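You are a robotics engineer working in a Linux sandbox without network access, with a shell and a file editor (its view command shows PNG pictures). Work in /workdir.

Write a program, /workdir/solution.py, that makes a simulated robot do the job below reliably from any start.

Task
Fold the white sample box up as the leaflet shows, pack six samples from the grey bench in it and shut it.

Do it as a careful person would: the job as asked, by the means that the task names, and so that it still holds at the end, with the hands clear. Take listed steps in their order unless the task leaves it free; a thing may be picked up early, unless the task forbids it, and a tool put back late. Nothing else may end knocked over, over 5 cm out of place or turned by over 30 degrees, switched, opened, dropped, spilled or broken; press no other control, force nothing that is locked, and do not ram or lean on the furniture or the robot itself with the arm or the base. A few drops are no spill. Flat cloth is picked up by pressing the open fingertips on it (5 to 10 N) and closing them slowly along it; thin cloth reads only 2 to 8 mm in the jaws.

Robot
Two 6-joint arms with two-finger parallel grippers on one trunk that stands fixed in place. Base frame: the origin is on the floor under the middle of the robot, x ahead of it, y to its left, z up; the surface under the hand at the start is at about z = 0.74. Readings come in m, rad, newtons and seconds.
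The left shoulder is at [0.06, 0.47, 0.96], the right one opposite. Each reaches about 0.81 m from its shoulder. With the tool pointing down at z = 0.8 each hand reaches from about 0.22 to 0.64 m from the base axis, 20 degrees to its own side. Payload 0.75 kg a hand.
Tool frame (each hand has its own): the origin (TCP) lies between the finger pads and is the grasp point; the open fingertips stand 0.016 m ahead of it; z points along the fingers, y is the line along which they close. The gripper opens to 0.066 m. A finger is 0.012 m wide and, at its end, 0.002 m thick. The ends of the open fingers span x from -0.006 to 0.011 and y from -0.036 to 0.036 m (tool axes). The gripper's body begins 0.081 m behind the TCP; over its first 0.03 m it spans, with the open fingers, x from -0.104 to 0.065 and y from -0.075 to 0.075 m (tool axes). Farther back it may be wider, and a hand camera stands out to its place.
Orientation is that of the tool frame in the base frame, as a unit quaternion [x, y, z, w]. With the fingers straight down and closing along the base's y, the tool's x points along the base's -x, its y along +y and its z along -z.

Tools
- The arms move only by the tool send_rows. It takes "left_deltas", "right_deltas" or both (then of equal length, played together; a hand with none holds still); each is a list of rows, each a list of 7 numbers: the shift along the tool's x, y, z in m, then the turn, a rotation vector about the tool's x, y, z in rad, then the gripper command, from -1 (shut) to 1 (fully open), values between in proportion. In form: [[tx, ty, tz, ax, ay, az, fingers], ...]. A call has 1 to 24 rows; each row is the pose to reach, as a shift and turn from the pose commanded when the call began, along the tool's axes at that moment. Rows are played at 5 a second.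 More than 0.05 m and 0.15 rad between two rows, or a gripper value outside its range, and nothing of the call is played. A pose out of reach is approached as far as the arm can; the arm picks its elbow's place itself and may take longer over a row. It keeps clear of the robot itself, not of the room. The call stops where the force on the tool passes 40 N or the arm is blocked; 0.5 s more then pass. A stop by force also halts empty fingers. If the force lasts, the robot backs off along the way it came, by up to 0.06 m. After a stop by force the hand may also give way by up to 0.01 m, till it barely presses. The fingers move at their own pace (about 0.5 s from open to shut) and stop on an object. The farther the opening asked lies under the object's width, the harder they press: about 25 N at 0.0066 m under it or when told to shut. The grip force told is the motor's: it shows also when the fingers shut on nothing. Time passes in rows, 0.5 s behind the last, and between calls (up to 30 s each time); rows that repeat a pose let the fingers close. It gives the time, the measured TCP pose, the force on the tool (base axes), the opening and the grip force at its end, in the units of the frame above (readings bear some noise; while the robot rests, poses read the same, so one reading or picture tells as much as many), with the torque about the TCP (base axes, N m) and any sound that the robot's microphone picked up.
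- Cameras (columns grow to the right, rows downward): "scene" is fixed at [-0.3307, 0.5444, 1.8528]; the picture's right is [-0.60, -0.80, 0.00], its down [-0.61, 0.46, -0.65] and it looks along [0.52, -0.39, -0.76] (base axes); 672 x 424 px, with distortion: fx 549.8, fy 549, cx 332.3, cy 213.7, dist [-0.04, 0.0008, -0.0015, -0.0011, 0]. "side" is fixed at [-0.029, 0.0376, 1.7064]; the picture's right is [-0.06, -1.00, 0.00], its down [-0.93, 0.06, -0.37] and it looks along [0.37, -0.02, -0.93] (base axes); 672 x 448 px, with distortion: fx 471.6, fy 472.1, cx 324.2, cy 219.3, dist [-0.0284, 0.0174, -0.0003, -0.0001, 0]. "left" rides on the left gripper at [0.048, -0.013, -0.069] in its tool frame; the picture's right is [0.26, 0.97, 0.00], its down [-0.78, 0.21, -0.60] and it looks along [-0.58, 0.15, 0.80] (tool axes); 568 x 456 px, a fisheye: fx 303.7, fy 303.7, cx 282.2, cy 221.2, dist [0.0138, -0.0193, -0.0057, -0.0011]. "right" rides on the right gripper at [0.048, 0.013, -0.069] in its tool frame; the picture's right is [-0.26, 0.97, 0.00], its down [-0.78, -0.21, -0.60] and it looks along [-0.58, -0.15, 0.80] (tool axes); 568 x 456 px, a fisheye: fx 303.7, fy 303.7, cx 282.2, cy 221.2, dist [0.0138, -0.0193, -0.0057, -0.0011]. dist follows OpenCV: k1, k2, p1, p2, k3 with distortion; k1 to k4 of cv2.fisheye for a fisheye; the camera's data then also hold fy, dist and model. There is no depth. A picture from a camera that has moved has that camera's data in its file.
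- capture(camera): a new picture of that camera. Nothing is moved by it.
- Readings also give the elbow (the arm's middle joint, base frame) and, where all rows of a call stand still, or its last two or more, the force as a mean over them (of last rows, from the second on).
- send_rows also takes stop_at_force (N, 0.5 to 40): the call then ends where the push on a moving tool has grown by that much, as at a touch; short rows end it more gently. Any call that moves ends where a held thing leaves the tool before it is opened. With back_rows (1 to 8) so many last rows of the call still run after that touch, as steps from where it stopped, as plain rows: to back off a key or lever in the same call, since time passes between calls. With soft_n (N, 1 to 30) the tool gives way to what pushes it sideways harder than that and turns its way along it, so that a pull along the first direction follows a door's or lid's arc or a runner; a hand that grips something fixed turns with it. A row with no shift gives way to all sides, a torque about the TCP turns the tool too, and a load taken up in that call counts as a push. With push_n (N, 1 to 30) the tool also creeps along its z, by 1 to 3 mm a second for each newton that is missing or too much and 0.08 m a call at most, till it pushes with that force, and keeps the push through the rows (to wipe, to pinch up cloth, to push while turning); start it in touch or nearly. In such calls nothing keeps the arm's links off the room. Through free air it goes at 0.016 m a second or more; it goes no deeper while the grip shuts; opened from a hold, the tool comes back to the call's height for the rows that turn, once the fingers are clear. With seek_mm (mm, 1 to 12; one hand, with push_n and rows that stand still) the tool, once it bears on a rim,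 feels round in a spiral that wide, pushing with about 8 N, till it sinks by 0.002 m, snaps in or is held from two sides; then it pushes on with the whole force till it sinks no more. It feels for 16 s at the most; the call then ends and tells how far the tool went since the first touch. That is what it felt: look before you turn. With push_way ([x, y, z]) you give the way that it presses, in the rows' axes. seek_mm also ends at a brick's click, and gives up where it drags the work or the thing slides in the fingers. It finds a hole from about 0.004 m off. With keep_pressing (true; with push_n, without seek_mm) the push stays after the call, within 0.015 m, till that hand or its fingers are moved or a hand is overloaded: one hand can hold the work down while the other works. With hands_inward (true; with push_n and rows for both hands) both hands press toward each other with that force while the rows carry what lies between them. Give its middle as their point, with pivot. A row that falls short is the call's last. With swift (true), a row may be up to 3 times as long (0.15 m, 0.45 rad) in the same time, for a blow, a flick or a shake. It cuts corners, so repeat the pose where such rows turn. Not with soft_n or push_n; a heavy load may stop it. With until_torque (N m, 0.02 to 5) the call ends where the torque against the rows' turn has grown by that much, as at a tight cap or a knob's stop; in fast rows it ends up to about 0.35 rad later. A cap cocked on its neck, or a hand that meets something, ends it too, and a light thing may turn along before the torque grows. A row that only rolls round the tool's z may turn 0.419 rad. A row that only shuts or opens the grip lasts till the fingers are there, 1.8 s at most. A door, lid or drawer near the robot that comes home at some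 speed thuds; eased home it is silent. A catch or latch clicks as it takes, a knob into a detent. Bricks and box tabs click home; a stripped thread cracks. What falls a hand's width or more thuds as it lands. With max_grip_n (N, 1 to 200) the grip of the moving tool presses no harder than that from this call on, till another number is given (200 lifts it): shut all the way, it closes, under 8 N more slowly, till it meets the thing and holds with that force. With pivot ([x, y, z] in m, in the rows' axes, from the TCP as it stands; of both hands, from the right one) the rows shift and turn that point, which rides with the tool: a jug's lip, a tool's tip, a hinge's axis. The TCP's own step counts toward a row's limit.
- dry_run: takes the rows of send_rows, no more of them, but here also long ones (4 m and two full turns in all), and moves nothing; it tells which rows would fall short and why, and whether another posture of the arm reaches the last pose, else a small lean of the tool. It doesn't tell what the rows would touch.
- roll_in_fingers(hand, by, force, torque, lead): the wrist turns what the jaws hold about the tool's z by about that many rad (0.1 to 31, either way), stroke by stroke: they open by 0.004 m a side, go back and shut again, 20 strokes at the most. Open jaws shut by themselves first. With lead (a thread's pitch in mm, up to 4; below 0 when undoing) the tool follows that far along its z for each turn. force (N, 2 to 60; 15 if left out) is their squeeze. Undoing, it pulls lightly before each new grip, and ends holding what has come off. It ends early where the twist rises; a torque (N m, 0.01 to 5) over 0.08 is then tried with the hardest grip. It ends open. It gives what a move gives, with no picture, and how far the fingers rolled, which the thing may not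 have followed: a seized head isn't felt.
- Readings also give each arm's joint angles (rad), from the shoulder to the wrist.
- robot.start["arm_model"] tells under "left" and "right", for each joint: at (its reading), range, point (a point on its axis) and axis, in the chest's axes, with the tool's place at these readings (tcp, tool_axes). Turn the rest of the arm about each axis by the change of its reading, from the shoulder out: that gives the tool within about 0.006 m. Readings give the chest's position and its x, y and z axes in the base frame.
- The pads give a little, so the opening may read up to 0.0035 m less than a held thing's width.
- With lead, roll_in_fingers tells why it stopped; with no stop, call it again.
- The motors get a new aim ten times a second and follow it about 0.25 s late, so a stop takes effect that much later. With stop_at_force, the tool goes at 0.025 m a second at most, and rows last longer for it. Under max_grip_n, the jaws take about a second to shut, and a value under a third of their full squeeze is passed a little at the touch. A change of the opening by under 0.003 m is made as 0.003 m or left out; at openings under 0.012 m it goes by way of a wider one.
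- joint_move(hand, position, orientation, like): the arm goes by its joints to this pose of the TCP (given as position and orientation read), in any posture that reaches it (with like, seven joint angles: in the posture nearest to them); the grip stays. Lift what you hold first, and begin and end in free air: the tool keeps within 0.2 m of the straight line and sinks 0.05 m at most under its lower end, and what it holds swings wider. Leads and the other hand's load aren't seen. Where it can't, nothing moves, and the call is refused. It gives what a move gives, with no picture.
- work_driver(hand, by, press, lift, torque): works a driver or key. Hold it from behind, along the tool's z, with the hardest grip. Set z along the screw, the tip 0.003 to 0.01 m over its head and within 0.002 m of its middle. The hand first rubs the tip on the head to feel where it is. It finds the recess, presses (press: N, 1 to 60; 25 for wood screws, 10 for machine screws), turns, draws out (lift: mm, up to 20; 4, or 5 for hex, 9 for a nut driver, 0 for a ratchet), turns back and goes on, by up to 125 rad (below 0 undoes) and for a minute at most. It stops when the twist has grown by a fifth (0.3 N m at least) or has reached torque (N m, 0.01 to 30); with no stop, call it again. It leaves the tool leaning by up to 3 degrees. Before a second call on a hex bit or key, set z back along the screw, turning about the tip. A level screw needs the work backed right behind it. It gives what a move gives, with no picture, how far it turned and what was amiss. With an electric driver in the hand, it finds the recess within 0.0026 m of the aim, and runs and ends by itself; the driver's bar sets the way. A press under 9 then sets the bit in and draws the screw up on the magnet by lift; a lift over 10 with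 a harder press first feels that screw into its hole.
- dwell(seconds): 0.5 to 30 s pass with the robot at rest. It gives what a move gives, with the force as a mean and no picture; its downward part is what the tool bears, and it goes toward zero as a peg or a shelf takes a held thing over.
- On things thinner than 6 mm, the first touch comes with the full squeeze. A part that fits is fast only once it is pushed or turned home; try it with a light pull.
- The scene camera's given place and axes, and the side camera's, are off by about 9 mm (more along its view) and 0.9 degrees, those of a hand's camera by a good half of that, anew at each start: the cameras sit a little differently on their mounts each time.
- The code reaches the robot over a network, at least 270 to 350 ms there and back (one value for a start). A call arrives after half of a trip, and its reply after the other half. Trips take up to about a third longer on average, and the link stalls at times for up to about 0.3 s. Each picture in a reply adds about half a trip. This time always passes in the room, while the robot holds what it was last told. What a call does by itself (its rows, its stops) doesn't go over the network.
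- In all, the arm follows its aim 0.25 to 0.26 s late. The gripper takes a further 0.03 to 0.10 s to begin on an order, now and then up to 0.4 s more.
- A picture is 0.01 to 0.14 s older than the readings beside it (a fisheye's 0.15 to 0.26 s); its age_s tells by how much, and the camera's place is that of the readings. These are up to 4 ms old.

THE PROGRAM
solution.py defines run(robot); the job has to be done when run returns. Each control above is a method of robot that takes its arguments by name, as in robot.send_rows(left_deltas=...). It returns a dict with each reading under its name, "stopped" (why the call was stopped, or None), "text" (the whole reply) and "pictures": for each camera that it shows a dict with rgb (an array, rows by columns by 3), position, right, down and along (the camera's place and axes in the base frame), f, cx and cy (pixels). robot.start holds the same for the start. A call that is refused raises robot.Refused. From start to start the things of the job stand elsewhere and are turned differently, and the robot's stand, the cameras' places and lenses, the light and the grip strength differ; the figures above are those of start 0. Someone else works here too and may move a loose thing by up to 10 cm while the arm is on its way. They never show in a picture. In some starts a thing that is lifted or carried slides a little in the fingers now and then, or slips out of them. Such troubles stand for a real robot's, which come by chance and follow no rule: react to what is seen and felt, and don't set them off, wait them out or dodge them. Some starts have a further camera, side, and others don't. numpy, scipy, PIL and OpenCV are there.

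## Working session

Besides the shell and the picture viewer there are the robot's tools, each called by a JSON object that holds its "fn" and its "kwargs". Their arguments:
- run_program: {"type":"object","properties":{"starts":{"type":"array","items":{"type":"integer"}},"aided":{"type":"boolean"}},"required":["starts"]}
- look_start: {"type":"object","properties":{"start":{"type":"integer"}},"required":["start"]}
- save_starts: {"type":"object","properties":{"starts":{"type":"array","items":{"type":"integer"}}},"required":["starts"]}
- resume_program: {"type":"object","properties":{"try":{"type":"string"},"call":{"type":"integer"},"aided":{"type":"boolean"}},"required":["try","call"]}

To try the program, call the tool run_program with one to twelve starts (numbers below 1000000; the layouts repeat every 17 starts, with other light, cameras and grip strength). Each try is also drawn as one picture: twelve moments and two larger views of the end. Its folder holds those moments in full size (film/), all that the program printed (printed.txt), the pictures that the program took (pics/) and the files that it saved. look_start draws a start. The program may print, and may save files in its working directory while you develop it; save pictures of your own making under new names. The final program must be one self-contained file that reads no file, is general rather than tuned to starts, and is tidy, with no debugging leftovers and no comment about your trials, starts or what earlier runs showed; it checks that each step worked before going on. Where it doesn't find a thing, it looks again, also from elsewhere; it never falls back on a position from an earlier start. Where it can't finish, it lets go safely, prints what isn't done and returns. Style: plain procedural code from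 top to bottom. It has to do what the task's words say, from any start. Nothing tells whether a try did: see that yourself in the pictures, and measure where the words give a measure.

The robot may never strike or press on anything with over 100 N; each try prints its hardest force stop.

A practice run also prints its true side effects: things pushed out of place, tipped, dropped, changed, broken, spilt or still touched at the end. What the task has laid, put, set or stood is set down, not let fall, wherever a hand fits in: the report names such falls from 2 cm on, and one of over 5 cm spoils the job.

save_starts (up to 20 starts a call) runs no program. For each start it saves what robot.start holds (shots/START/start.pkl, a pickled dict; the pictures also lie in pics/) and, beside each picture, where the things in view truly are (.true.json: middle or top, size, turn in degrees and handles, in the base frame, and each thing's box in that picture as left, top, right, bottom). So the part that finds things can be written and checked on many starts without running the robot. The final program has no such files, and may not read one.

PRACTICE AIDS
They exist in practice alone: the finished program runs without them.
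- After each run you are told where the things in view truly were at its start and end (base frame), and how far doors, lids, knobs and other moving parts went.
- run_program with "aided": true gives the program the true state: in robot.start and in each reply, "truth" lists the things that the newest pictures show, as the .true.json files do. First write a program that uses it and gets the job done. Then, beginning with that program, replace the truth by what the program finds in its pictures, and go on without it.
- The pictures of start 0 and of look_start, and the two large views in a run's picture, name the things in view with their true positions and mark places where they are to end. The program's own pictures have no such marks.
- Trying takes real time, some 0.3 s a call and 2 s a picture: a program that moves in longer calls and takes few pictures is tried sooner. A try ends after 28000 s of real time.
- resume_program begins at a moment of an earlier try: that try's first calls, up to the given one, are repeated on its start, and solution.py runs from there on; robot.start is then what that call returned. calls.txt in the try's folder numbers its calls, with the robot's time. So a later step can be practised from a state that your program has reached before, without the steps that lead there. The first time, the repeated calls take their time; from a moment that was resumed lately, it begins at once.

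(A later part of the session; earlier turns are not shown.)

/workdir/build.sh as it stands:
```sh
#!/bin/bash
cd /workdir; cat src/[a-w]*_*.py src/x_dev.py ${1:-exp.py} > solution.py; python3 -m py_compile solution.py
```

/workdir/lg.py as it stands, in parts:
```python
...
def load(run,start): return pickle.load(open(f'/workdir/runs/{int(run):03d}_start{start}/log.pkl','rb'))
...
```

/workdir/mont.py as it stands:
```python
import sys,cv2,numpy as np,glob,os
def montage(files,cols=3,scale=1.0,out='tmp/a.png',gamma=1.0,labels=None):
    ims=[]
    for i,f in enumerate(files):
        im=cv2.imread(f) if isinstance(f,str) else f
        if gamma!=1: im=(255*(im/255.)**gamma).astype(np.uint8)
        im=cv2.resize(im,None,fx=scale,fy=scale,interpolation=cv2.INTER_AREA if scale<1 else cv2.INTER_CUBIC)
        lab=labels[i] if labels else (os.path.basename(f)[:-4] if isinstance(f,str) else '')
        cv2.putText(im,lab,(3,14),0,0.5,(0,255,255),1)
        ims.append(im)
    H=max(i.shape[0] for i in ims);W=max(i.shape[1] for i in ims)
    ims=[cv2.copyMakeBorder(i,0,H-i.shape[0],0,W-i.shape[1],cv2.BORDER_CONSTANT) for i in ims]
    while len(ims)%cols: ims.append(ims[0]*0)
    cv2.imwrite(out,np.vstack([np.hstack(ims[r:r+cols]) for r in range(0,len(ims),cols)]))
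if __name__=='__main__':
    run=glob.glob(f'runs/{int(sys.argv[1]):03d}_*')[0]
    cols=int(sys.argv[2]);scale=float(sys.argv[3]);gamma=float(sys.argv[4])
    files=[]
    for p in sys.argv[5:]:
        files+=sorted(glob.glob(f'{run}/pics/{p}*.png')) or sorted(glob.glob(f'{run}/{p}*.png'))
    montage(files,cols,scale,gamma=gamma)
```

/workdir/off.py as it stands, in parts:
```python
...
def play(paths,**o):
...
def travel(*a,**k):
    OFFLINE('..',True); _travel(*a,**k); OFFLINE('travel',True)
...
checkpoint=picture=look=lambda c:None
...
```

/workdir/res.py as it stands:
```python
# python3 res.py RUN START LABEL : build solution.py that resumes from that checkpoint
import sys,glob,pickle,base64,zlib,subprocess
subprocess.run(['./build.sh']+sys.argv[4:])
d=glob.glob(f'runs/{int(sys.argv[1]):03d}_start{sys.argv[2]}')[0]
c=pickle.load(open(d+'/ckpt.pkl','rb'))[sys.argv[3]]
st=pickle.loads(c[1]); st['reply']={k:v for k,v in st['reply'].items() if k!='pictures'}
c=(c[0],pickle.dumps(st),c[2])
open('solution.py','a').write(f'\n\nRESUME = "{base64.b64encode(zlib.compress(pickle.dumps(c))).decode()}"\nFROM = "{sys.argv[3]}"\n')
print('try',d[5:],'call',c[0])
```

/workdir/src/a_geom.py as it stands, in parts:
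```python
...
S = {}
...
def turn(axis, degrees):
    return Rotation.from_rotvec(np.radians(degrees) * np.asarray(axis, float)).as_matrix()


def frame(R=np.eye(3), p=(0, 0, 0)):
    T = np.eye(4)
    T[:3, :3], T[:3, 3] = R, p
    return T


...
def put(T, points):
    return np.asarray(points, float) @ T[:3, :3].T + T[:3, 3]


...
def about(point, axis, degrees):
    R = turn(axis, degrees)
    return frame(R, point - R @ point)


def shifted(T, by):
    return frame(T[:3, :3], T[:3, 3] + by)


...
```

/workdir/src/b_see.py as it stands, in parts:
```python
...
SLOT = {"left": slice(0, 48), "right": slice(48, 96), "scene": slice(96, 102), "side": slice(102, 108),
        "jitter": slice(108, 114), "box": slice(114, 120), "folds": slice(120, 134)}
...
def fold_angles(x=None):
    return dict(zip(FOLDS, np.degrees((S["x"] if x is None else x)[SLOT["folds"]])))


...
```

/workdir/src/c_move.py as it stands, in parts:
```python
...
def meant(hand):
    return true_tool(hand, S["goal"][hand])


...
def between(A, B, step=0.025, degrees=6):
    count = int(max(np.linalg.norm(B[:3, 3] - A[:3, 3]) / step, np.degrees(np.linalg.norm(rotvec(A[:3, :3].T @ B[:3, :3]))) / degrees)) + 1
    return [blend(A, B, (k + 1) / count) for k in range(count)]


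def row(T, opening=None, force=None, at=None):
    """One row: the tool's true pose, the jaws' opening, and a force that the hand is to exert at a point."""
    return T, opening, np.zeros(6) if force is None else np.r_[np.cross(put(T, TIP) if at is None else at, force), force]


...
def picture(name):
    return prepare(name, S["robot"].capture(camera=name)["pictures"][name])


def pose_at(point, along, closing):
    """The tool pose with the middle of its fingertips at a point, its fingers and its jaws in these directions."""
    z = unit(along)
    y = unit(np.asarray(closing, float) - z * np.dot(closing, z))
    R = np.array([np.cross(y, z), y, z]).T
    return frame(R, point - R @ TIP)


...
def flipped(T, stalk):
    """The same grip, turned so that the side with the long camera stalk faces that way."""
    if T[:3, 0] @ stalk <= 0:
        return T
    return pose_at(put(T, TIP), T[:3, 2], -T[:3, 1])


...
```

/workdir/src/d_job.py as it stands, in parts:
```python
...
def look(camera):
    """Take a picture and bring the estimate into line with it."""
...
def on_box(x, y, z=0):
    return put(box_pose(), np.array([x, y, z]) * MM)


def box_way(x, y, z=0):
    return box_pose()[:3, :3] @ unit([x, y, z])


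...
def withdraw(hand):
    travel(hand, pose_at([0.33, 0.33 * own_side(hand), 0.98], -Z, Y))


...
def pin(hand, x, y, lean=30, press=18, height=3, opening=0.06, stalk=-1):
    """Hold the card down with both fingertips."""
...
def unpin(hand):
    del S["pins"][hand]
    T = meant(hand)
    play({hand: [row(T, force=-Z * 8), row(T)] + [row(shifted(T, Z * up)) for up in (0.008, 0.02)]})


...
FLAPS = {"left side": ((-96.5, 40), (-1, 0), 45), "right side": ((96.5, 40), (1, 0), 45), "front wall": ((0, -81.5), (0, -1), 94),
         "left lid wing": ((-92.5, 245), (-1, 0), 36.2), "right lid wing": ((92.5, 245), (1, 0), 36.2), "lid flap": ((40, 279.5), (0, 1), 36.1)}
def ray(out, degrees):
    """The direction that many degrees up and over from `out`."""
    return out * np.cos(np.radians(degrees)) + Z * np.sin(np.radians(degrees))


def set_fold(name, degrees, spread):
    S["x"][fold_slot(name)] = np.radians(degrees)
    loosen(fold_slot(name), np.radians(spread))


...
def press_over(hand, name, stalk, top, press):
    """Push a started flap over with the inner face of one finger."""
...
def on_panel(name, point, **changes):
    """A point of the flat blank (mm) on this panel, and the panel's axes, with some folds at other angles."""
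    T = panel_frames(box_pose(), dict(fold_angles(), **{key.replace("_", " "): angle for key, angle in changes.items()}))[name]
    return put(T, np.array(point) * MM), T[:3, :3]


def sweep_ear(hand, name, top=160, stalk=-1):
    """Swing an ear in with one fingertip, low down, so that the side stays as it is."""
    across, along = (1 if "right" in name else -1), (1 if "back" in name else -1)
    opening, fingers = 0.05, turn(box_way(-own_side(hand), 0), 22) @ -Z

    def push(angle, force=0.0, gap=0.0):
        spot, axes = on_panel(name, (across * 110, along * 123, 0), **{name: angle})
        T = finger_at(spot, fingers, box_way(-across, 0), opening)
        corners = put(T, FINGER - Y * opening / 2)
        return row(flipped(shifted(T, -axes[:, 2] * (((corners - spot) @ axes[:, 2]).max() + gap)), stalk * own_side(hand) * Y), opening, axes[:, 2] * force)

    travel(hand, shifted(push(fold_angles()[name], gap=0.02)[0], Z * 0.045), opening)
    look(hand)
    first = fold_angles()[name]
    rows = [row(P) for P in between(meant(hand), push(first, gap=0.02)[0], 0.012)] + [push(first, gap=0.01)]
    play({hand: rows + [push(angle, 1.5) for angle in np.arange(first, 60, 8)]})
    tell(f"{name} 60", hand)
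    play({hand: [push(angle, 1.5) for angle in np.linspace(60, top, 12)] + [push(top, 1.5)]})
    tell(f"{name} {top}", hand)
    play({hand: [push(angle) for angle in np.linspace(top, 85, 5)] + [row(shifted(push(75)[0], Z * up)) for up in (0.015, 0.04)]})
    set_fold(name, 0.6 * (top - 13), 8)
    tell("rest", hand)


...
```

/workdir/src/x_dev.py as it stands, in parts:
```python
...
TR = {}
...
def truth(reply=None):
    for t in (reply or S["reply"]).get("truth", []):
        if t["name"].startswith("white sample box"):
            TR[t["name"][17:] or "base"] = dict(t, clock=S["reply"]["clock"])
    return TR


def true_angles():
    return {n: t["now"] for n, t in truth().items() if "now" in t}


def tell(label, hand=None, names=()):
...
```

```bash
cd /workdir && python3 - <<'EOF'
import cv2
im=cv2.imread('runs/047_start7/pics/379_scene.png'); 
c=cv2.resize(im[60:330,250:620],None,fx=2.5,fy=2.5,interpolation=cv2.INTER_CUBIC); cv2.imwrite('tmp/a.png',c)
EOF
ls tmp | head -50; python3 -c "
import json;d=json.load(open('shots/7/pics/000_scene.true.json'));print(json.dumps(d)[:6000])"
```

```text
a.png
cal1.pkl
cal7.pkl
d_job_044.py
dq1left.pkl
dq1right.pkl
dq7left.pkl
dq7right.pkl
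fing_left0.png
fing_left33.png
fing_left66.png
fing_right0.png
fing_right33.png
fing_right66.png
m_left0.png
m_left1.png
m_right0.png
m_right1.png
m_scene0.png
m_scene1.png
m_side0.png
m_side1.png
mosaic.npy
r.py
t1.py
t2.py
t3.py
{"time_s": 0.0, "things": [{"name": "white sample box", "centre": [0.389, 0.145, 0.741], "size": [0.193, 0.163, 0.003], "yaw": 8.0, "tilt": 0, "foot_top_z": [0.74, 0.743], "box": [311, 211, 408, 273]}, {"name": "sample", "centre": [0.488, -0.149, 0.749], "size": [0.046, 0.056, 0.018], "yaw": -88.0, "tilt": 0, "foot_top_z": [0.74, 0.758], "box": [303, 157, 324, 172]}, {"name": "white sample box inside", "top": [0.389, 0.146, 0.743], "size": [0.166, 0.126], "yaw": 8.0}, {"name": "sample", "centre": [0.519, -0.224, 0.749], "size": [0.046, 0.056, 0.018], "yaw": -82.0, "tilt": 0, "foot_top_z": [0.74, 0.758], "box": [291, 142, 313, 158]}, {"name": "sample", "centre": [0.422, -0.239, 0.749], "size": [0.046, 0.056, 0.018], "yaw": -78.0, "tilt": 0, "foot_top_z": [0.74, 0.758], "box": [324, 138, 346, 153]}, {"name": "sample", "centre": [0.321, -0.248, 0.749], "size": [0.046, 0.056, 0.018], "yaw": -67.0, "tilt": 0, "foot_top_z": [0.74, 0.758], "box": [356, 135, 380, 152]}, {"name": "sample", "centre": [0.405, -0.112, 0.749], "size": [0.046, 0.056, 0.018], "yaw": -96.0, "tilt": 0, "foot_top_z": [0.74, 0.758], "box": [332, 164, 354, 179]}, {"name": "sample", "centre": [0.318, -0.102, 0.749], "size": [0.046, 0.056, 0.018], "yaw": -119.0, "tilt": 0, "foot_top_z": [0.74, 0.758], "box": [362, 163, 388, 181]}, {"name": "white sample box front wall", "centre": [0.403, 0.041, 0.741], "moves": "turns", "axis": [-0.99, -0.13, 0.0], "pivot": [0.4, 0.064, 0.741], "now": -0.0, "shut_open": [90.0, 0.0], "box": [308, 199, 388, 221]}, {"name": "white sample box left front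 ear", "centre": [0.285, 0.023, 0.741], "handles": [[0.297, 0.002, 0.741]], "moves": "turns", "axis": [-0.99, -0.13, 0.0], "pivot": [0.281, 0.051, 0.741], "now": -0.0, "shut_open": [90.0, 0.0], "box": [383, 195, 404, 212]}, {"name": "white sample box wall top", "centre": [0.406, 0.016, 0.741], "moves": "turns", "axis": [-0.99, -0.13, 0.0], "pivot": [0.406, 0.019, 0.741], "now": -0.0, "shut_open": [90.0, 0.0], "box": [309, 198, 382, 209]}, {"name": "white sample box inner wall", "centre": [0.41, -0.01, 0.741], "handles": [[0.411, -0.024, 0.741]], "moves": "turns", "axis": [-0.99, -0.13, 0.0], "pivot": [0.407, 0.012, 0.741], "now": 0.0, "shut_open": [90.0, 0.0], "box": [308, 187, 381, 208]}, {"name": "white sample box left side", "centre": [0.271, 0.129, 0.741], "moves": "turns", "axis": [-0.13, 0.99, 0.0], "pivot": [0.294, 0.132, 0.741], "now": 0.0, "shut_open": [90.0, 0.0], "box": [388, 209, 427, 259]}, {"name": "white sample box right front ear", "centre": [0.521, 0.054, 0.741], "handles": [[0.52, 0.032, 0.741]], "moves": "turns", "axis": [-0.99, -0.13, 0.0], "pivot": [0.518, 0.083, 0.741], "now": -0.0, "shut_open": [90.0, 0.0], "box": [292, 207, 310, 225]}, {"name": "white sample box back wall", "centre": [0.375, 0.248, 0.741], "moves": "turns", "axis": [0.99, 0.13, 0.0], "pivot": [0.378, 0.226, 0.741], "now": -0.0, "shut_open": [90.0, 0.0], "box": [322, 259, 415, 291]}, {"name": "white sample box right side", "centre": [0.507, 0.16, 0.741], "moves": "turns", "axis": [0.13, -0.99, 0.0], "pivot": [0.485, 0.157, 0.741], "now": 0.0, "shut_open": [90.0, 0.0], "box": [293, 222, 322, 276]}]}
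```

View /workdir/tmp/a.png

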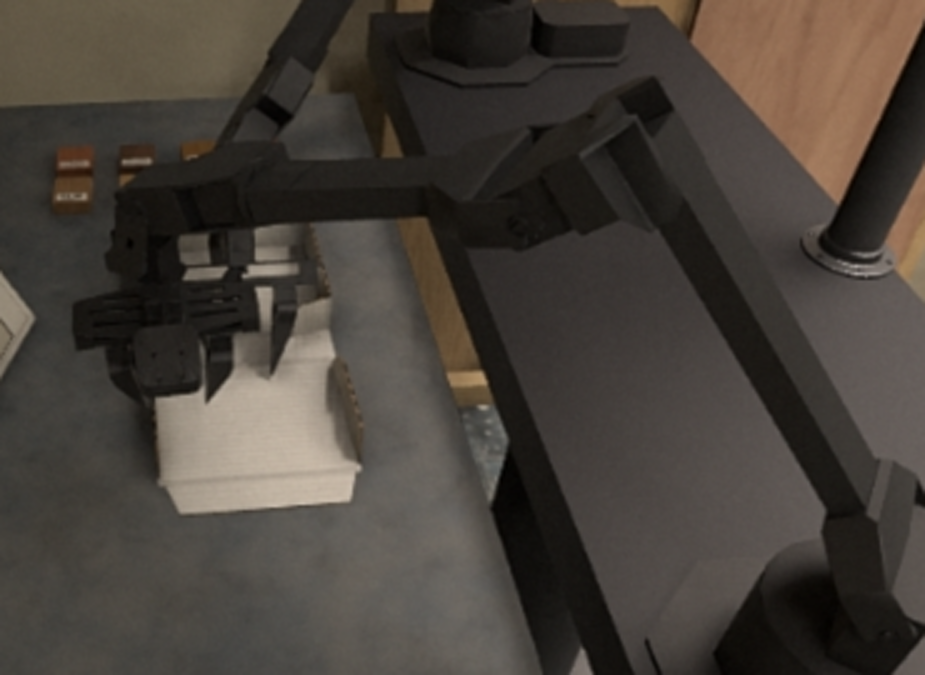

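```bash
cd /workdir && cat > exp.py <<'EOF'


CHEAT = True


def hold_and_turn(hand, name, point, lean, hinge, degrees, follow, back, stalk):
    """Take an upright panel by its faces and turn it about a line across the box."""
    def grip(angle=0, up=0.0):
        spot = put(about(on_box(0, hinge), box_way(1, 0), angle), on_panel(name, point)[0])
        return flipped(pose_at(spot + Z * up, turn(box_way(1, 0), lean + follow * angle) @ -Z, box_way(1, 0)), stalk)

    travel(hand, grip(up=0.04), 0.03)
    look(hand)
    play({hand: [row(P) for P in between(meant(hand), grip(), 0.01)] + [row(grip())] + [row(grip(), 0)] * 4})
    tell("gripped", hand)
    play({hand: [row(grip(angle)) for angle in np.linspace(0, degrees, 16)]})
    tell(f"turned {degrees}", hand)
    picture("scene")
    play({hand: [row(grip(angle)) for angle in np.linspace(degrees, back, 14)] + [row(grip(back), 0.03)] * 3 + [row(grip(back, up)) for up in (0.015, 0.03, 0.05)]})
    tell("let go", hand)


def experiment(robot):
    if FROM == "end":
        unpin("right")
        travel("right", pose_at(on_box(-60, 20, 110), -Z, X))
        pin("left", 0, 276, 30, 22, opening=0)
        hold_and_turn("right", "left side", (-127, 45, 1.5), 20, 281, -36, 0.8, 0, -Y)
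        unpin("left")
        set_fold("lid flap", 12, 4)
        checkpoint("tilted")
    if FROM in ("end", "tilted"):
        pin("right", -20, 170, 36, 25, opening=0.05, stalk=1)
        FLAPS["lid flap"] = ((20, 279.5), (0, 1), 36.1)
        press_over("left", "lid flap", X, 172, 7)
        unpin("right")
        picture("scene")
        checkpoint("tuck")
    pin("right", 0, -15, 15, 22, opening=0.06, stalk=-1)
    checkpoint("based")
    hold_and_turn("left", "left lid wing", (-116, 200, 1.5), -5, 81.5, 50, 0.4, 22, Y)
    picture("scene")


def offline(robot):
    global FROM
    FROM = "end"
    S["x"][SLOT["box"]] = [0, 0, 0, 0.41, -0.10, 0]
    withdraw("left"); withdraw("right")
    for name in ("front wall", "wall top", "inner wall", "left side", "right side", "left front ear", "right front ear", "left back ear", "right back ear", "left lid wing", "right lid wing"):
        set_fold(name, 90 - 14 * ("back" in name), 2)
    pin("right", 0, 152, 36, 25, opening=0.05, stalk=1)
    S["fakehold"] = 1
    experiment(robot)
EOF
python3 off.py exp.py v
```

```text
   4 travel       slack 0.44l5 pitch 1.34l miss -0l bench 315l room 235l hands 139 box 329l fing 273l
   7 travel       slack 0.63r5 pitch 1.34r miss -0r bench 315r room 235r hands 405 box 316r fing 265r
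  12 travel       slack 0.32r2 pitch 0.64r miss -0r bench 44r room 147r hands 241 box 42r fing 18r
  16 ..           slack 0.22r2 pitch 0.61r miss -0r bench 24r room 136r hands 270 box 22r fing 2r
  19 travel       slack 0.35r2 pitch 0.66r miss -0r bench 60r room 103r hands 241 box 57r fing 31r
  24 travel       slack 0.68l2 pitch 0.61l miss -0l bench 60l room 135l hands 153 box 76l fing 42l
  26 ..           slack 0.59l2 pitch 0.58l miss -0l bench 40l room 142l hands 155 box 59l fing 24l
  30 travel       slack 0.55r6 pitch 0.64r miss -0r bench 130r room 60r hands 156 box 84r fing 49r
  36 gripped      slack 0.67r2 pitch 0.55r miss -0r bench 90r room 58r hands 165 box 45r fing 6r
  44 turned -36   slack 0.35r2 pitch 0.55r miss -0r bench 90r room 59r hands 101 box 45r fing 6r
  54 let go       slack 0.35r2 pitch 0.55r miss -0r bench 90r room 59r hands 101 box 45r fing 6r
  56 ..           slack 0.61l2 pitch 0.58l miss -0l bench 40l room 142l hands 165 box 59l fing 24l
  58 travel       slack 0.32r2 pitch 0.61r miss -0r bench 44r room 75r hands 58 box 42r fing 27r
  61 ..           slack 0.21r2 pitch 0.59r miss -0r bench 24r room 135r hands 76 box 23r fing 15r
  71 travel       slack 0.66l2 pitch 0.64l miss -0l bench 76l room 125l hands 72 box 84l fing 50l
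  76 touch        slack 0.57l2 pitch 0.75l miss -0l bench 75l room 103l hands 53 box 67l fing 18l
  83 upright      slack 0.55l2 pitch 0.75l miss -0l bench 75l room 103l hands 23 box 67l fing 18l
  94 over 172     slack 0.43l2 pitch 0.95l miss -0l bench 82l room 107l hands 1 box 67l fing 32l
 103 rest         slack 0.44l2 pitch 0.94l miss -0l bench 82l room 107l hands 2 box 67l fing 32l
 104 ..           slack 0.26r2 pitch 0.59r miss -0r bench 24r room 135r hands 34 box 23r fing 15r
 113 travel       slack 0.35r2 pitch 0.63r miss -0r bench 60r room 134r hands 13 box 36r fing 36r
 115 ..           slack 0.49r2 pitch 0.70r miss -0r bench 61r room 149r hands 126 box 18r fing 25r
 124 travel       slack 0.58l6 pitch 0.86l miss -0l bench 143l room 64l hands 97 box 105l fing 55l
 129 gripped      slack 0.59l6 pitch 0.76l miss -0l bench 103l room 62l hands 96 box 65l fing 12l
 137 turned 50    slack 0.38l6 pitch 0.76l miss -0l bench 103l room 63l hands 49 box 65l fing 12l
 147 let go       slack 0.38l6 pitch 1.09l miss -0l bench 138l room 68l hands 49 box 99l fing 56l
```

```bash
cd /workdir && sed -i 's/pin("right", -20, 170, 36, 25, opening=0.05, stalk=1)/pin("right", -40, 155, 36, 22, opening=0.04, stalk=1)/; s/((20, 279.5), (0, 1), 36.1)/((45, 279.5), (0, 1), 36.1)/; s/^        unpin("right")\n        picture/XX/' exp.py && python3 - <<'EOF'
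s=open('/workdir/exp.py').read()
s=s.replace('''        unpin("right")
        picture("scene")
        checkpoint("tuck")''','''        travel("left", pose_at(on_box(-60, 280, 120), -Z, X))
        unpin("right")
        picture("scene")
        checkpoint("tuck")''')
open('/workdir/exp.py','w').write(s)
EOF
python3 off.py; python3 res.py 47 7 end
```

```text
  16 ..           slack 0.22r2 pitch 0.61r miss -0r bench 24r room 136r hands 270 box 22r fing 2r
try 047_start7 call 318
```

{"fn": "resume_program", "kwargs": {"try": "047_start7", "call": 318, "aided": true}}

```text
start 7: the program crashed; ended at 751 s after 12 calls; force stops 1, the hardest at 43 N; side effects: sample box flap is still touched; picture: runs/048_start7/film.png
truly, at the start (base frame, m): white sample box middle [0.389, 0.145, 0.741], turned 8.0 degrees; sample middle [0.488, -0.149, 0.749], turned -88.0 degrees; white sample box inside top [0.389, 0.146, 0.743], turned 8.0 degrees; sample middle [0.519, -0.224, 0.749], turned -82.0 degrees; sample middle [0.422, -0.239, 0.749], turned -78.0 degrees; sample middle [0.321, -0.248, 0.749], turned -67.0 degrees; sample middle [0.405, -0.112, 0.749], turned -96.0 degrees; sample middle [0.318, -0.102, 0.749], turned -119.0 degrees; white sample box front wall middle [0.403, 0.041, 0.741], turned to -0.0 degrees (shut 90.0, open 0.0); white sample box left front ear middle [0.285, 0.023, 0.741], turned to -0.0 degrees (shut 90.0, open 0.0); white sample box wall top middle [0.406, 0.016, 0.741], turned to -0.0 degrees (shut 90.0, open 0.0); white sample box inner wall middle [0.41, -0.01, 0.741], turned to 0.0 degrees (shut 90.0, open 0.0); white sample box left side middle [0.271, 0.129, 0.741], turned to 0.0 degrees (shut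 90.0, open 0.0); white sample box right front ear middle [0.521, 0.054, 0.741], turned to -0.0 degrees (shut 90.0, open 0.0); white sample box back wall middle [0.375, 0.248, 0.741], turned to -0.0 degrees (shut 90.0, open 0.0); white sample box right side middle [0.507, 0.16, 0.741], turned to 0.0 degrees (shut 90.0, open 0.0)
truly, at the end (base frame, m): white sample box middle [0.409, -0.089, 0.782], turned 1.0 degrees; sample middle [0.591, -0.37, 0.749], turned -179.0 degrees; white sample box inside top [0.409, -0.087, 0.783], turned 1.0 degrees; sample middle [0.511, -0.37, 0.749], turned 179.0 degrees; sample middle [0.43, -0.371, 0.749], turned -177.0 degrees; sample middle [0.349, -0.372, 0.749], turned -178.0 degrees; sample middle [0.59, -0.294, 0.749], turned 179.0 degrees; sample middle [0.509, -0.294, 0.749], turned -179.0 degrees; white sample box lid flap middle [0.405, 0.202, 0.744], turned to 7.0 degrees (shut 90.0, open 0.0); white sample box left back ear middle [0.335, -0.002, 0.775], turned to 73.7 degrees (shut 90.0, open 0.0); white sample box left side middle [0.312, -0.083, 0.804], turned to 88.8 degrees (shut 90.0, open 0.0); white sample box lid middle [0.406, 0.107, 0.741], turned to 17.2 degrees (shut 90.0, open 0.0); white sample box back wall middle [0.408, 0.009, 0.748], turned to 2.4 degrees (shut 90.0, open 0.0); white sample box left lid wing middle [0.313, 0.109, 0.759], turned to 87.4 degrees (shut 90.0, open 0.0); white sample box right lid wing middle [0.498, 0.112, 0.759], turned to 90.3 degrees (shut 90.0, open 0.0); white sample box inner wall middle [0.41, -0.152, 0.83], turned to 95.1 degrees (shut 90.0, open 0.0)
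truly, parts that move: white sample box front wall turns from 90 (shut) to 0 (open) degrees: -0 at the start, -0 to 89.4 on the way, 89.4 at the end; white sample box left front ear turns from 90 (shut) to 0 (open) degrees: -0 at the start, -0 to 90.9 on the way, 90.9 at the end; white sample box wall top turns from 90 (shut) to 0 (open) degrees: -0 at the start, -0 to 85.2 on the way, 85.2 at the end; white sample box inner wall turns from 90 (shut) to 0 (open) degrees: 0 at the start, 0 to 95.1 on the way, 95.1 at the end; white sample box left side turns from 90 (shut) to 0 (open) degrees: 0 at the start, 0 to 90.3 on the way, 88.8 at the end; white sample box right front ear turns from 90 (shut) to 0 (open) degrees: -0 at the start, -0 to -0 on the way, -0 at the end; white sample box back wall turns from 90 (shut) to 0 (open) degrees: -0 at the start, -5.7 to 13 on the way, 2.4 at the end; white sample box right side turns from 90 (shut) to 0 (open) degrees: 0 at the start, 0 to 88.9 on the way, 88.9 at the end
742s gripped: box 408,-101,2 ls=89 fw?=89 lfe=90 lbe=74 wt?=85 iw?=94 rs?=89 rbe?=77 llw=87 rlw=90 rfe?=90 |r -97,46,32 lag -0.1,0.8,-0.5 w1.8 g33 F0,1,5
746s turned -36: box 407,-54,2 t30 bw=-6 lf=36 |r -95,104,162 lag 1.6,-5.1,-2.2 w1.8 g33 F-8,-18,-2
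   ## stopped in row 15 (right hand): the force on the tool passed its limit at 43 N (the readings are from after the stop); the commanded pose is now the measured one
750s STOP: box 411,-78,1 t35 bw=13 l=22 lf=5 |l 6,236,5 lag 4.0,7.7,-0.8 w0.0 g23 F-1,2,5 |r -91,35,45 lag 5.3,-9.7,-36.6 w29.9 g0 F-1,-3,-3
ckpt end 330
Traceback (most recent call last):
  File "solution.py", line 1232, in run
    experiment(robot)
    ~~~~~~~~~~^^^^^^^
  File "solution.py", line 1284, in experiment
    hold_and_turn("right", "left side", (-127, 45, 1.5), 20, 281, -36, 0.8, 0, -Y)
    ~~~~~~~~~~~~~^^^^^^^^^^^^^^^^^^^^^^^^^^^^^^^^^^^^^^^^^^^^^^^^^^^^^^^^^^^^^^^^^
  File "solution.py", line 1275, in hold_and_turn
    play({hand: [row(grip(angle)) for angle in np.linspace(degrees, back, 14)] + [row(grip(back), 0.03)] * 3 + [row(grip(back, up)) for up in (0.015, 0.03, 0.05)]})
    ~~~~^^^^^^^^^^^^^^^^^^^^^^^^^^^^^^^^^^^^^^^^^^^^^^^^^^^^^^^^^^^^^^^^^^^^^^^^^^^^^^^^^^^^^^^^^^^^^^^^^^^^^^^^^^^^^^^^^^^^^^^^^^^^^^^^^^^^^^^^^^^^^^^^^^^^^^^^^^^^
  File "solution.py", line 616, in play
    reply = note(S["robot"].send_rows(**rows, **options))
  File "solution.py", line 1142, in note
    raise RuntimeError("stop")
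RuntimeError: stop
```

```bash
cd /workdir && python3 - <<'EOF'
s=open('/workdir/exp.py').read()
s=s.replace('''    tell(f"turned {degrees}", hand)
    picture("scene")
''','''    tell(f"turned {degrees}", hand)
''')
open('/workdir/exp.py','w').write(s)
EOF
python3 res.py 47 7 end
```

```text
try 047_start7 call 318
```

{"fn": "resume_program", "kwargs": {"try": "047_start7", "call": 318, "aided": true}}

```text
start 7: the program ran to its end; ended at 818 s after 37 calls; force stops 0; side effects: sample box is still touched; picture: runs/049_start7/film.png
truly, at the start (base frame, m): white sample box middle [0.389, 0.145, 0.741], turned 8.0 degrees; sample middle [0.488, -0.149, 0.749], turned -88.0 degrees; white sample box inside top [0.389, 0.146, 0.743], turned 8.0 degrees; sample middle [0.519, -0.224, 0.749], turned -82.0 degrees; sample middle [0.422, -0.239, 0.749], turned -78.0 degrees; sample middle [0.321, -0.248, 0.749], turned -67.0 degrees; sample middle [0.405, -0.112, 0.749], turned -96.0 degrees; sample middle [0.318, -0.102, 0.749], turned -119.0 degrees; white sample box front wall middle [0.403, 0.041, 0.741], turned to -0.0 degrees (shut 90.0, open 0.0); white sample box left front ear middle [0.285, 0.023, 0.741], turned to -0.0 degrees (shut 90.0, open 0.0); white sample box wall top middle [0.406, 0.016, 0.741], turned to -0.0 degrees (shut 90.0, open 0.0); white sample box inner wall middle [0.41, -0.01, 0.741], turned to 0.0 degrees (shut 90.0, open 0.0); white sample box left side middle [0.271, 0.129, 0.741], turned to 0.0 degrees (shut 90.0, open 0.0); white sample box right front ear middle [0.521, 0.054, 0.741], turned to -0.0 degrees (shut 90.0, open 0.0); white sample box back wall middle [0.375, 0.248, 0.741], turned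 to -0.0 degrees (shut 90.0, open 0.0); white sample box right side middle [0.507, 0.16, 0.741], turned to 0.0 degrees (shut 90.0, open 0.0)
truly, at the end (base frame, m): white sample box middle [0.405, -0.104, 0.741], turned 1.0 degrees; sample middle [0.591, -0.37, 0.749], turned -179.0 degrees; white sample box inside top [0.405, -0.102, 0.743], turned 1.0 degrees; sample middle [0.511, -0.37, 0.749], turned 179.0 degrees; sample middle [0.43, -0.371, 0.749], turned -177.0 degrees; sample middle [0.349, -0.372, 0.749], turned -178.0 degrees; sample middle [0.59, -0.294, 0.749], turned 179.0 degrees; sample middle [0.509, -0.294, 0.749], turned -179.0 degrees; white sample box inner wall middle [0.407, -0.179, 0.765], turned to 94.7 degrees (shut 90.0, open 0.0); white sample box front wall middle [0.407, -0.186, 0.764], turned to 89.4 degrees (shut 90.0, open 0.0); white sample box wall top middle [0.407, -0.182, 0.787], turned to 84.4 degrees (shut 90.0, open 0.0); white sample box left side middle [0.308, -0.106, 0.764], turned to 88.8 degrees (shut 90.0, open 0.0); white sample box right side middle [0.502, -0.101, 0.764], turned to 88.8 degrees (shut 90.0, open 0.0); white sample box left lid wing middle [0.307, 0.097, 0.772], turned to 87.4 degrees (shut 90.0, open 0.0); white sample box back wall middle [0.402, 0.0, 0.742], turned to 2.1 degrees (shut 90.0, open 0.0); white sample box left back ear middle [0.33, -0.021, 0.764], turned to 74.1 degrees (shut 90.0, open 0.0)
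truly, parts that move: white sample box front wall turns from 90 (shut) to 0 (open) degrees: -0 at the start, -0 to 89.4 on the way, 89.4 at the end; white sample box left front ear turns from 90 (shut) to 0 (open) degrees: -0 at the start, -0 to 89.6 on the way, 89.6 at the end; white sample box wall top turns from 90 (shut) to 0 (open) degrees: -0 at the start, -0 to 85.2 on the way, 84.4 at the end; white sample box inner wall turns from 90 (shut) to 0 (open) degrees: 0 at the start, 0 to 94.7 on the way, 94.7 at the end; white sample box left side turns from 90 (shut) to 0 (open) degrees: 0 at the start, 0 to 90.2 on the way, 88.8 at the end; white sample box right front ear turns from 90 (shut) to 0 (open) degrees: -0 at the start, -0 to -0 on the way, -0 at the end; white sample box back wall turns from 90 (shut) to 0 (open) degrees: -0 at the start, -5.8 to 2.1 on the way, 2.1 at the end; white sample box right side turns from 90 (shut) to 0 (open) degrees: 0 at the start, 0 to 88.9 on the way, 88.8 at the end
742s gripped: box 408,-101,2 ls=89 fw?=89 lfe=90 lbe=74 wt?=85 iw?=94 rs?=89 rbe?=77 llw=87 rlw=90 rfe?=90 |r -97,46,31 lag -0.2,0.7,-0.9 w1.8 g33 F1,1,4
746s turned -36: box 406,-53,2 t30 bw=-6 lf=36 |r -95,104,163 lag 1.3,-4.9,-1.8 w1.8 g33 F-8,-18,-2
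751s let go: box 408,-102,2 t1 bw=-1 l=-2 lf=2 |r -97,45,80 lag -1.0,0.4,-1.7 w29.9 g0 F-0,-0,-5
ckpt tilted 330
766s touch: box 407,-102,1 l=0 lf=12 |l 46,288,6 lag 1.4,-2.2,2.0 w51.3 g3 F-7,11,1
770s upright: box 406,-103,1 lbe=75 lf=100 |l 46,247,35 lag 1.1,-10.2,5.3 w50.8 g1 F-7,11,3
775s over 172: box 406,-103,1 lf=172 |l 45,226,7 lag -0.2,-3.5,-0.5 w50.1 g0 F-5,3,8
780s rest: box 406,-103,1 lf=92 |l 44,258,70 lag -0.7,-0.5,-0.5 w50.4 g0 F-1,0,-5
ckpt tuck 344
ckpt based 348
808s gripped: box 405,-103,1  |l -91,200,26 lag 2.2,0.3,1.0 w1.8 g33 F0,3,2
812s turned 50: box 405,-103,1 t2 l=29 llw=90 |l -91,149,96 lag 2.9,10.4,-10.9 w1.8 g34 F-8,19,-8
817s let go: box 405,-104,1 bw=2 llw=87 |l -95,182,116 lag -1.4,-0.0,-2.0 w29.9 g0 F-2,-0,-5
ckpt end 355
```

```bash
cd /workdir && cat lg.py | head -30; python3 - <<'EOF'
import pickle
L=pickle.load(open('runs/049_start7/log.pkl','rb'))
for e in L[-7:]:
    r=e.get('r') or e
    print(round(r['clock']), [(t['name'][17:] or 'box', t.get('now',t.get('tilt'))) for t in r['truth'] if t['name'].startswith('white')])
EOF
ls runs/049_start7/film runs/049_start7/pics; python3 mont.py 49 2 0.9 0.8 film/09 film/10 film/11 film/08
```

```text
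import glob,pickle,json,sys,time
exec(''.join(open(f).read() for f in sorted(glob.glob('/workdir/src/[a-w]*_*.py'))))
from mont import montage
np.set_printoptions(precision=2,suppress=True,linewidth=180)
def load(run,start): return pickle.load(open(f'/workdir/runs/{int(run):03d}_start{start}/log.pkl','rb'))
def pics(log,cam=None): return [e for e in log if 'pic' in e and cam in (None,e['pic']['camera'])]
def use(e):
    S.update(x=e['x'].copy(),P=e['P'].copy(),mount=e['mount'])
    p=dict(e['pic']); p['grey']=cv2.GaussianBlur(p['rgb'].min(2).astype(np.float32),(0,0),0.7); return p
def things(e,name): return [t for t in e['truth'] or [] if t['name']==name]
803 [('box', 0), ('inside', None), ('inner wall', 93.8), ('front wall', 89.4), ('wall top', 85.2), ('left lid wing', 87.4), ('left side', 89.9), ('right side', 88.9), ('back wall', 0.0), ('left back ear', 74.1)]
804 [('box', 0), ('inside', None), ('inner wall', 93.8), ('left lid wing', 87.4), ('front wall', 89.4), ('wall top', 85.2), ('left side', 89.9), ('right side', 88.9), ('back wall', 0.0), ('left back ear', 74.1)]
804 [('box', 0), ('inside', None), ('inner wall', 93.8), ('left lid wing', 87.4), ('front wall', 89.4), ('wall top', 85.2), ('left side', 89.9), ('right side', 88.9), ('back wall', 0.0), ('left back ear', 74.1)]
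808 [('box', 0), ('inside', None), ('left lid wing', 88.3), ('inner wall', 93.8), ('front wall', 89.4), ('wall top', 85.2), ('left side', 89.9), ('right side', 88.9), ('lid', -0.6), ('back wall', 0.4)]
812 [('box', 2), ('inside', None), ('left lid wing', 90.2), ('inner wall', 94.5), ('front wall', 89.3), ('wall top', 84.6), ('left side', 88.4), ('right side', 88.7), ('lid', 28.9), ('left back ear', 76.2)]
817 [('box', 0), ('inside', None), ('inner wall', 94.7), ('front wall', 89.4), ('wall top', 84.4), ('left side', 88.8), ('right side', 88.8), ('left lid wing', 87.4), ('back wall', 2.1), ('left back ear', 74.1)]
817 [('box', 0), ('inside', None), ('inner wall', 94.7), ('front wall', 89.4), ('wall top', 84.4), ('left side', 88.8), ('right side', 88.8), ('left lid wing', 87.4), ('back wall', 2.1), ('left back ear', 74.1)]
runs/049_start7/film:
00_719s.png
01_719s.png
02_720s.png
03_720s.png
04_758s.png
05_758s.png
06_786s.png
07_786s.png
08_817s.png
09_817s.png
10_818s.png
11_818s.png

runs/049_start7/pics:
382_scene.json
382_scene.png
387_left.json
387_left.png
390_right.json
390_right.png
396_right.json
396_right.png
400_left.json
400_left.png
409_scene.json
409_scene.png
412_right.json
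412_right.png
416_left.json
416_left.png
420_scene.json
420_scene.png
```

View /workdir/tmp/a.png

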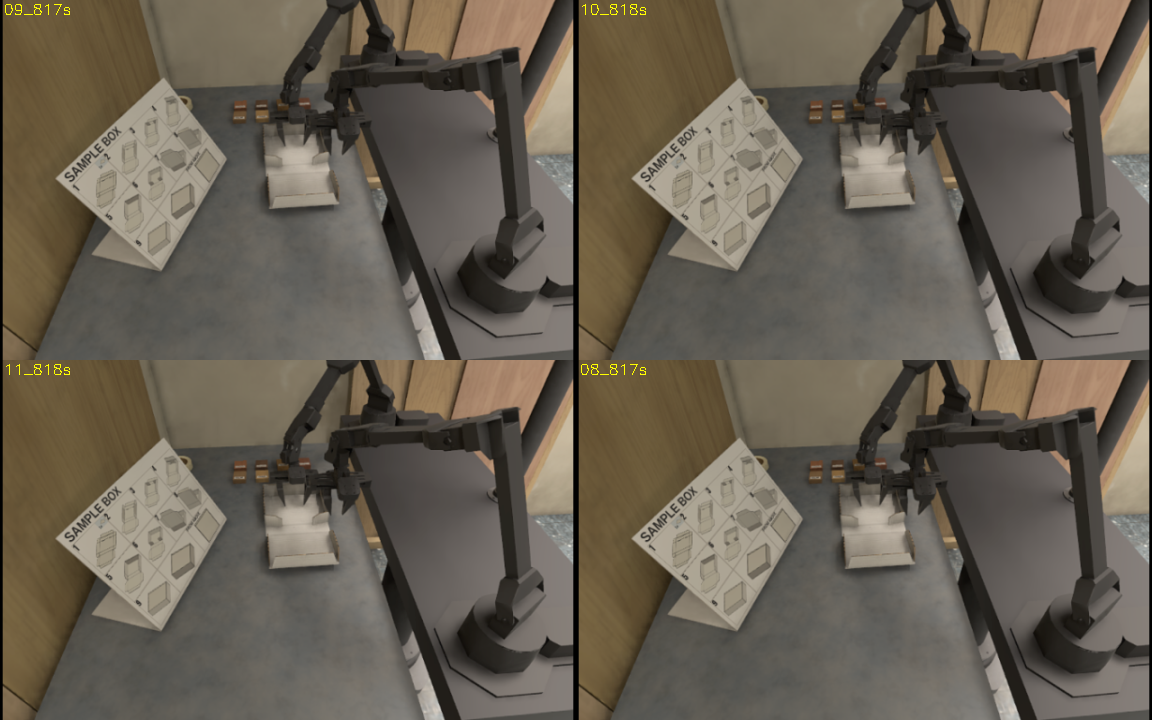

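```bash
cd /workdir
python3 - <<'EOF'
s=open('/workdir/src/x_dev.py').read()
s=s.replace('''            TR[t["name"][17:] or "base"] = dict(t, clock=S["reply"]["clock"])
''','''            TR[t["name"][17:] or "base"] = dict(t, clock=S["reply"]["clock"])
    now = S["reply"]["clock"]
    if all(TR.get(n, {}).get("clock") == now for n in ("base", "lid")) and TR.get("back wall", {}).get("clock") != now:
        b = TR["base"]
        d = (np.array(TR["lid"]["pivot"]) - b["centre"]) @ turn(Z, b["yaw"])
        TR["back wall"] = dict(now=np.degrees(np.arctan2(d[2], d[1] - 0.0815)), clock=now)
''')
open('/workdir/src/x_dev.py','w').write(s)
s=open('/workdir/exp.py').read()
i=s.index('def experiment'); j=s.index('def offline')
s=s[:i]+'''def lid_push(hand, wall, lid, s, force=0.0, gap=0.0, x=0):
    spot, axes = on_panel("lid", (x, 126.5 + s, 0), back_wall=wall, lid=lid)
    phi = wall + lid
    e = np.interp(phi, [90, 180], [42, 55])
    T = flipped(pose_at(spot, -ray(box_way(0, 1), e), box_way(1, 0)), Y)
    T = shifted(T, -axes[:, 2] * (gap + 0.005 * abs(np.cos(np.radians(phi - e)))) + T[:3, 2] * np.interp(phi, [30, 65], [0.012, 0]))
    return row(T, 0.04, axes[:, 2] * force)


def experiment(robot):
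    if FROM == "based":
        for name in ("left back ear", "right back ear"):
            sweep_ear("left", name, 170, 1)
        checkpoint("ears")
    if FROM in ("based", "ears"):
        hold_and_turn("left", "left lid wing", (-116, 200, 1.5), -5, 81.5, 50, 0.4, 25, Y)
        checkpoint("lifted")
    set_fold("back wall", 12, 5); set_fold("lid", 6, 5)
    travel("left", lid_push("left", 12, 6, 153, gap=0.0)[0] @ frame(p=-Z * 0.05), 0.04, height=0.14)
    picture("left")
    a = fold_angles()
    w, l = a["back wall"], a["lid"]
    tell("before")
    play({"left": [row(lid_push("left", w, l, 153, gap=0.006)[0] @ frame(p=-Z * d)) for d in (0.04, 0.03, 0.02, 0.01, 0)]})
    for stop in ((40, 15), (65, 13), (90, 12), (90, 30)):
        play({"left": [lid_push("left", *p, np.interp(sum(p), [40, 65], [153, 135]), 2) for p in np.linspace((w, l), stop, 10)]})
        w, l = stop
        tell(str(stop), "left")
    play({"left": [lid_push("left", *p, 135) for p in np.linspace((w, l), (40, 8), 14)]})
    tell("rest", "left")
    picture("scene")


'''+s[j:]
s=s.replace('''    FROM = "end"
''','''    FROM = "based"
''').replace('''    pin("right", 0, 152, 36, 25, opening=0.05, stalk=1)
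    S["fakehold"]''','''    pin("right", 0, -15, 15, 22, opening=0.06, stalk=-1)
    set_fold("lid flap", 92, 2)
    S["fakehold"]''')
open('/workdir/exp.py','w').write(s)
EOF
python3 off.py exp.py v; python3 res.py 49 7 based
```

```text
   4 travel       slack 0.44l5 pitch 1.34l miss -0l bench 315l room 235l hands 139 box 329l fing 273l
   7 travel       slack 0.63r5 pitch 1.34r miss -0r bench 315r room 235r hands 405 box 316r fing 265r
  11 travel       slack 0.57r2 pitch 0.74r miss -0r bench 81r room 146r hands 314 box 36r fing 36r
  13 ..           slack 0.49r2 pitch 0.70r miss -0r bench 61r room 149r hands 339 box 18r fing 25r
  22 travel       slack 0.55l2 pitch 0.75l miss -0l bench 113l room 120l hands 28 box 80l fing 52l
  26 left back ear 60 slack 0.44l2 pitch 0.66l miss -0l bench 68l room 120l hands 21 box 40l fing 14l
  33 left back ear 170 slack 0.30l2 pitch 0.67l miss -0l bench 68l room 107l hands 4 box 38l fing 2l
  37 rest         slack 0.30l2 pitch 0.72l miss -0l bench 68l room 107l hands 4 box 38l fing 2l
  42 travel       slack 0.40l2 pitch 0.81l miss -0l bench 113l room 125l hands 14 box 80l fing 52l
  45 right back ear 60 slack 0.30l2 pitch 0.83l miss -0l bench 68l room 115l hands 21 box 40l fing 14l
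  52 right back ear 170 slack -0.02l2 pitch 0.85l miss -0l bench 68l room 102l hands 4 box 38l fing 2l
  57 rest         slack -0.02l2 pitch 0.86l miss -0l bench 68l room 102l hands 4 box 38l fing 2l
  62 travel       slack 0.38l2 pitch 0.86l miss -0l bench 126l room 64l hands 14 box 97l fing 55l
  68 gripped      slack 0.59l6 pitch 0.76l miss -0l bench 103l room 62l hands 96 box 65l fing 12l
  76 turned 50    slack 0.38l6 pitch 0.76l miss -0l bench 103l room 63l hands 49 box 65l fing 12l
  86 let go       slack 0.38l6 pitch 1.14l miss -0l bench 142l room 73l hands 49 box 102l fing 61l
  94 travel       slack 0.46l6 pitch 0.84l miss -0l bench 65l room 129l hands 86 box 97l fing 54l
 103 (40, 15)     slack 0.62l2 pitch 0.77l miss -0l bench 26l room 145l hands 140 box 45l fing 8l
 109 (65, 13)     slack 0.77l2 pitch 0.75l miss -0l bench 129l room 155l hands 84 box 72l fing 60l
 115 (90, 12)     slack 0.62l2 pitch 0.74l miss -0l bench 161l room 155l hands 20 box 72l fing 116l
 121 (90, 30)     slack 0.49l2 pitch 0.75l miss -0l bench 164l room 155l hands 5 box 96l fing 136l
 128 rest         slack 0.49l2 pitch 0.74l miss -0l bench 110l room 155l hands 5 box 72l fing 40l
try 049_start7 call 348
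```

```bash
cd /workdir && python3 - <<'EOF'
s=open('/workdir/exp.py').read()
s=s.replace('''    if FROM == "based":
        for name''','''    if FROM == "tuck":
        pin("right", 0, -30, 15, 22, opening=0.06, stalk=1)
        for name''').replace('''if FROM in ("based", "ears")''','''if FROM in ("tuck", "ears")''').replace('FROM = "based"','FROM = "tuck"').replace('''    pin("right", 0, -15, 15, 22, opening=0.06, stalk=-1)
''','').replace('sweep_ear("left", name, 170, 1)','sweep_ear("left", name, 168, 1)')
open('/workdir/exp.py','w').write(s)
EOF
python3 off.py; python3 res.py 49 7 tuck
```

```text
  33 left back ear 168 slack 0.30l2 pitch 0.67l miss -0l bench 68l room 108l hands 6 box 39l fing 2l
  37 rest         slack 0.30l2 pitch 0.72l miss -0l bench 68l room 108l hands 6 box 39l fing 2l
  52 right back ear 168 slack -0.00l2 pitch 0.85l miss -0l bench 68l room 103l hands 6 box 39l fing 2l
  57 rest         slack -0.00l2 pitch 0.86l miss -0l bench 68l room 103l hands 6 box 39l fing 2l
try 049_start7 call 344
```

```bash
cd /workdir && python3 - <<'EOF'
s=open('/workdir/exp.py').read()
s=s.replace('''        pin("right", 0, -30, 15, 22, opening=0.06, stalk=1)
        for name in ("left back ear", "right back ear"):
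            sweep_ear("left", name, 168, 1)
''','''        pin("right", 0, -76, 0, 22, 48, stalk=1)
        for name in ("left back ear", "right back ear"):
            sweep_ear("left", name, 168, 1)
        travel("left", pose_at(on_box(-60, 200, 120), -Z, X))
        unpin("right")
        pin("right", 0, -30, 15, 22, opening=0.06, stalk=1)
''')
open('/workdir/exp.py','w').write(s)
EOF
sed -i 's/turn(box_way(-own_side(hand), 0), 22) @ -Z/turn(box_way(-own_side(hand), 0), 26) @ -Z/' src/d_job.py
python3 off.py; python3 res.py 49 7 tuck
```

```text
  32 left back ear 168 slack 0.32l2 pitch 0.60l miss -0l bench 59l room 108l hands 33 box 31l fing 1l
  37 rest         slack 0.33l2 pitch 0.64l miss -0l bench 59l room 108l hands 33 box 31l fing 1l
  52 right back ear 168 slack 0.06l2 pitch 0.78l miss -0l bench 59l room 100l hands 33 box 31l fing 1l
  56 rest         slack 0.06l2 pitch 0.78l miss -0l bench 59l room 100l hands 33 box 31l fing 1l
try 049_start7 call 344
```

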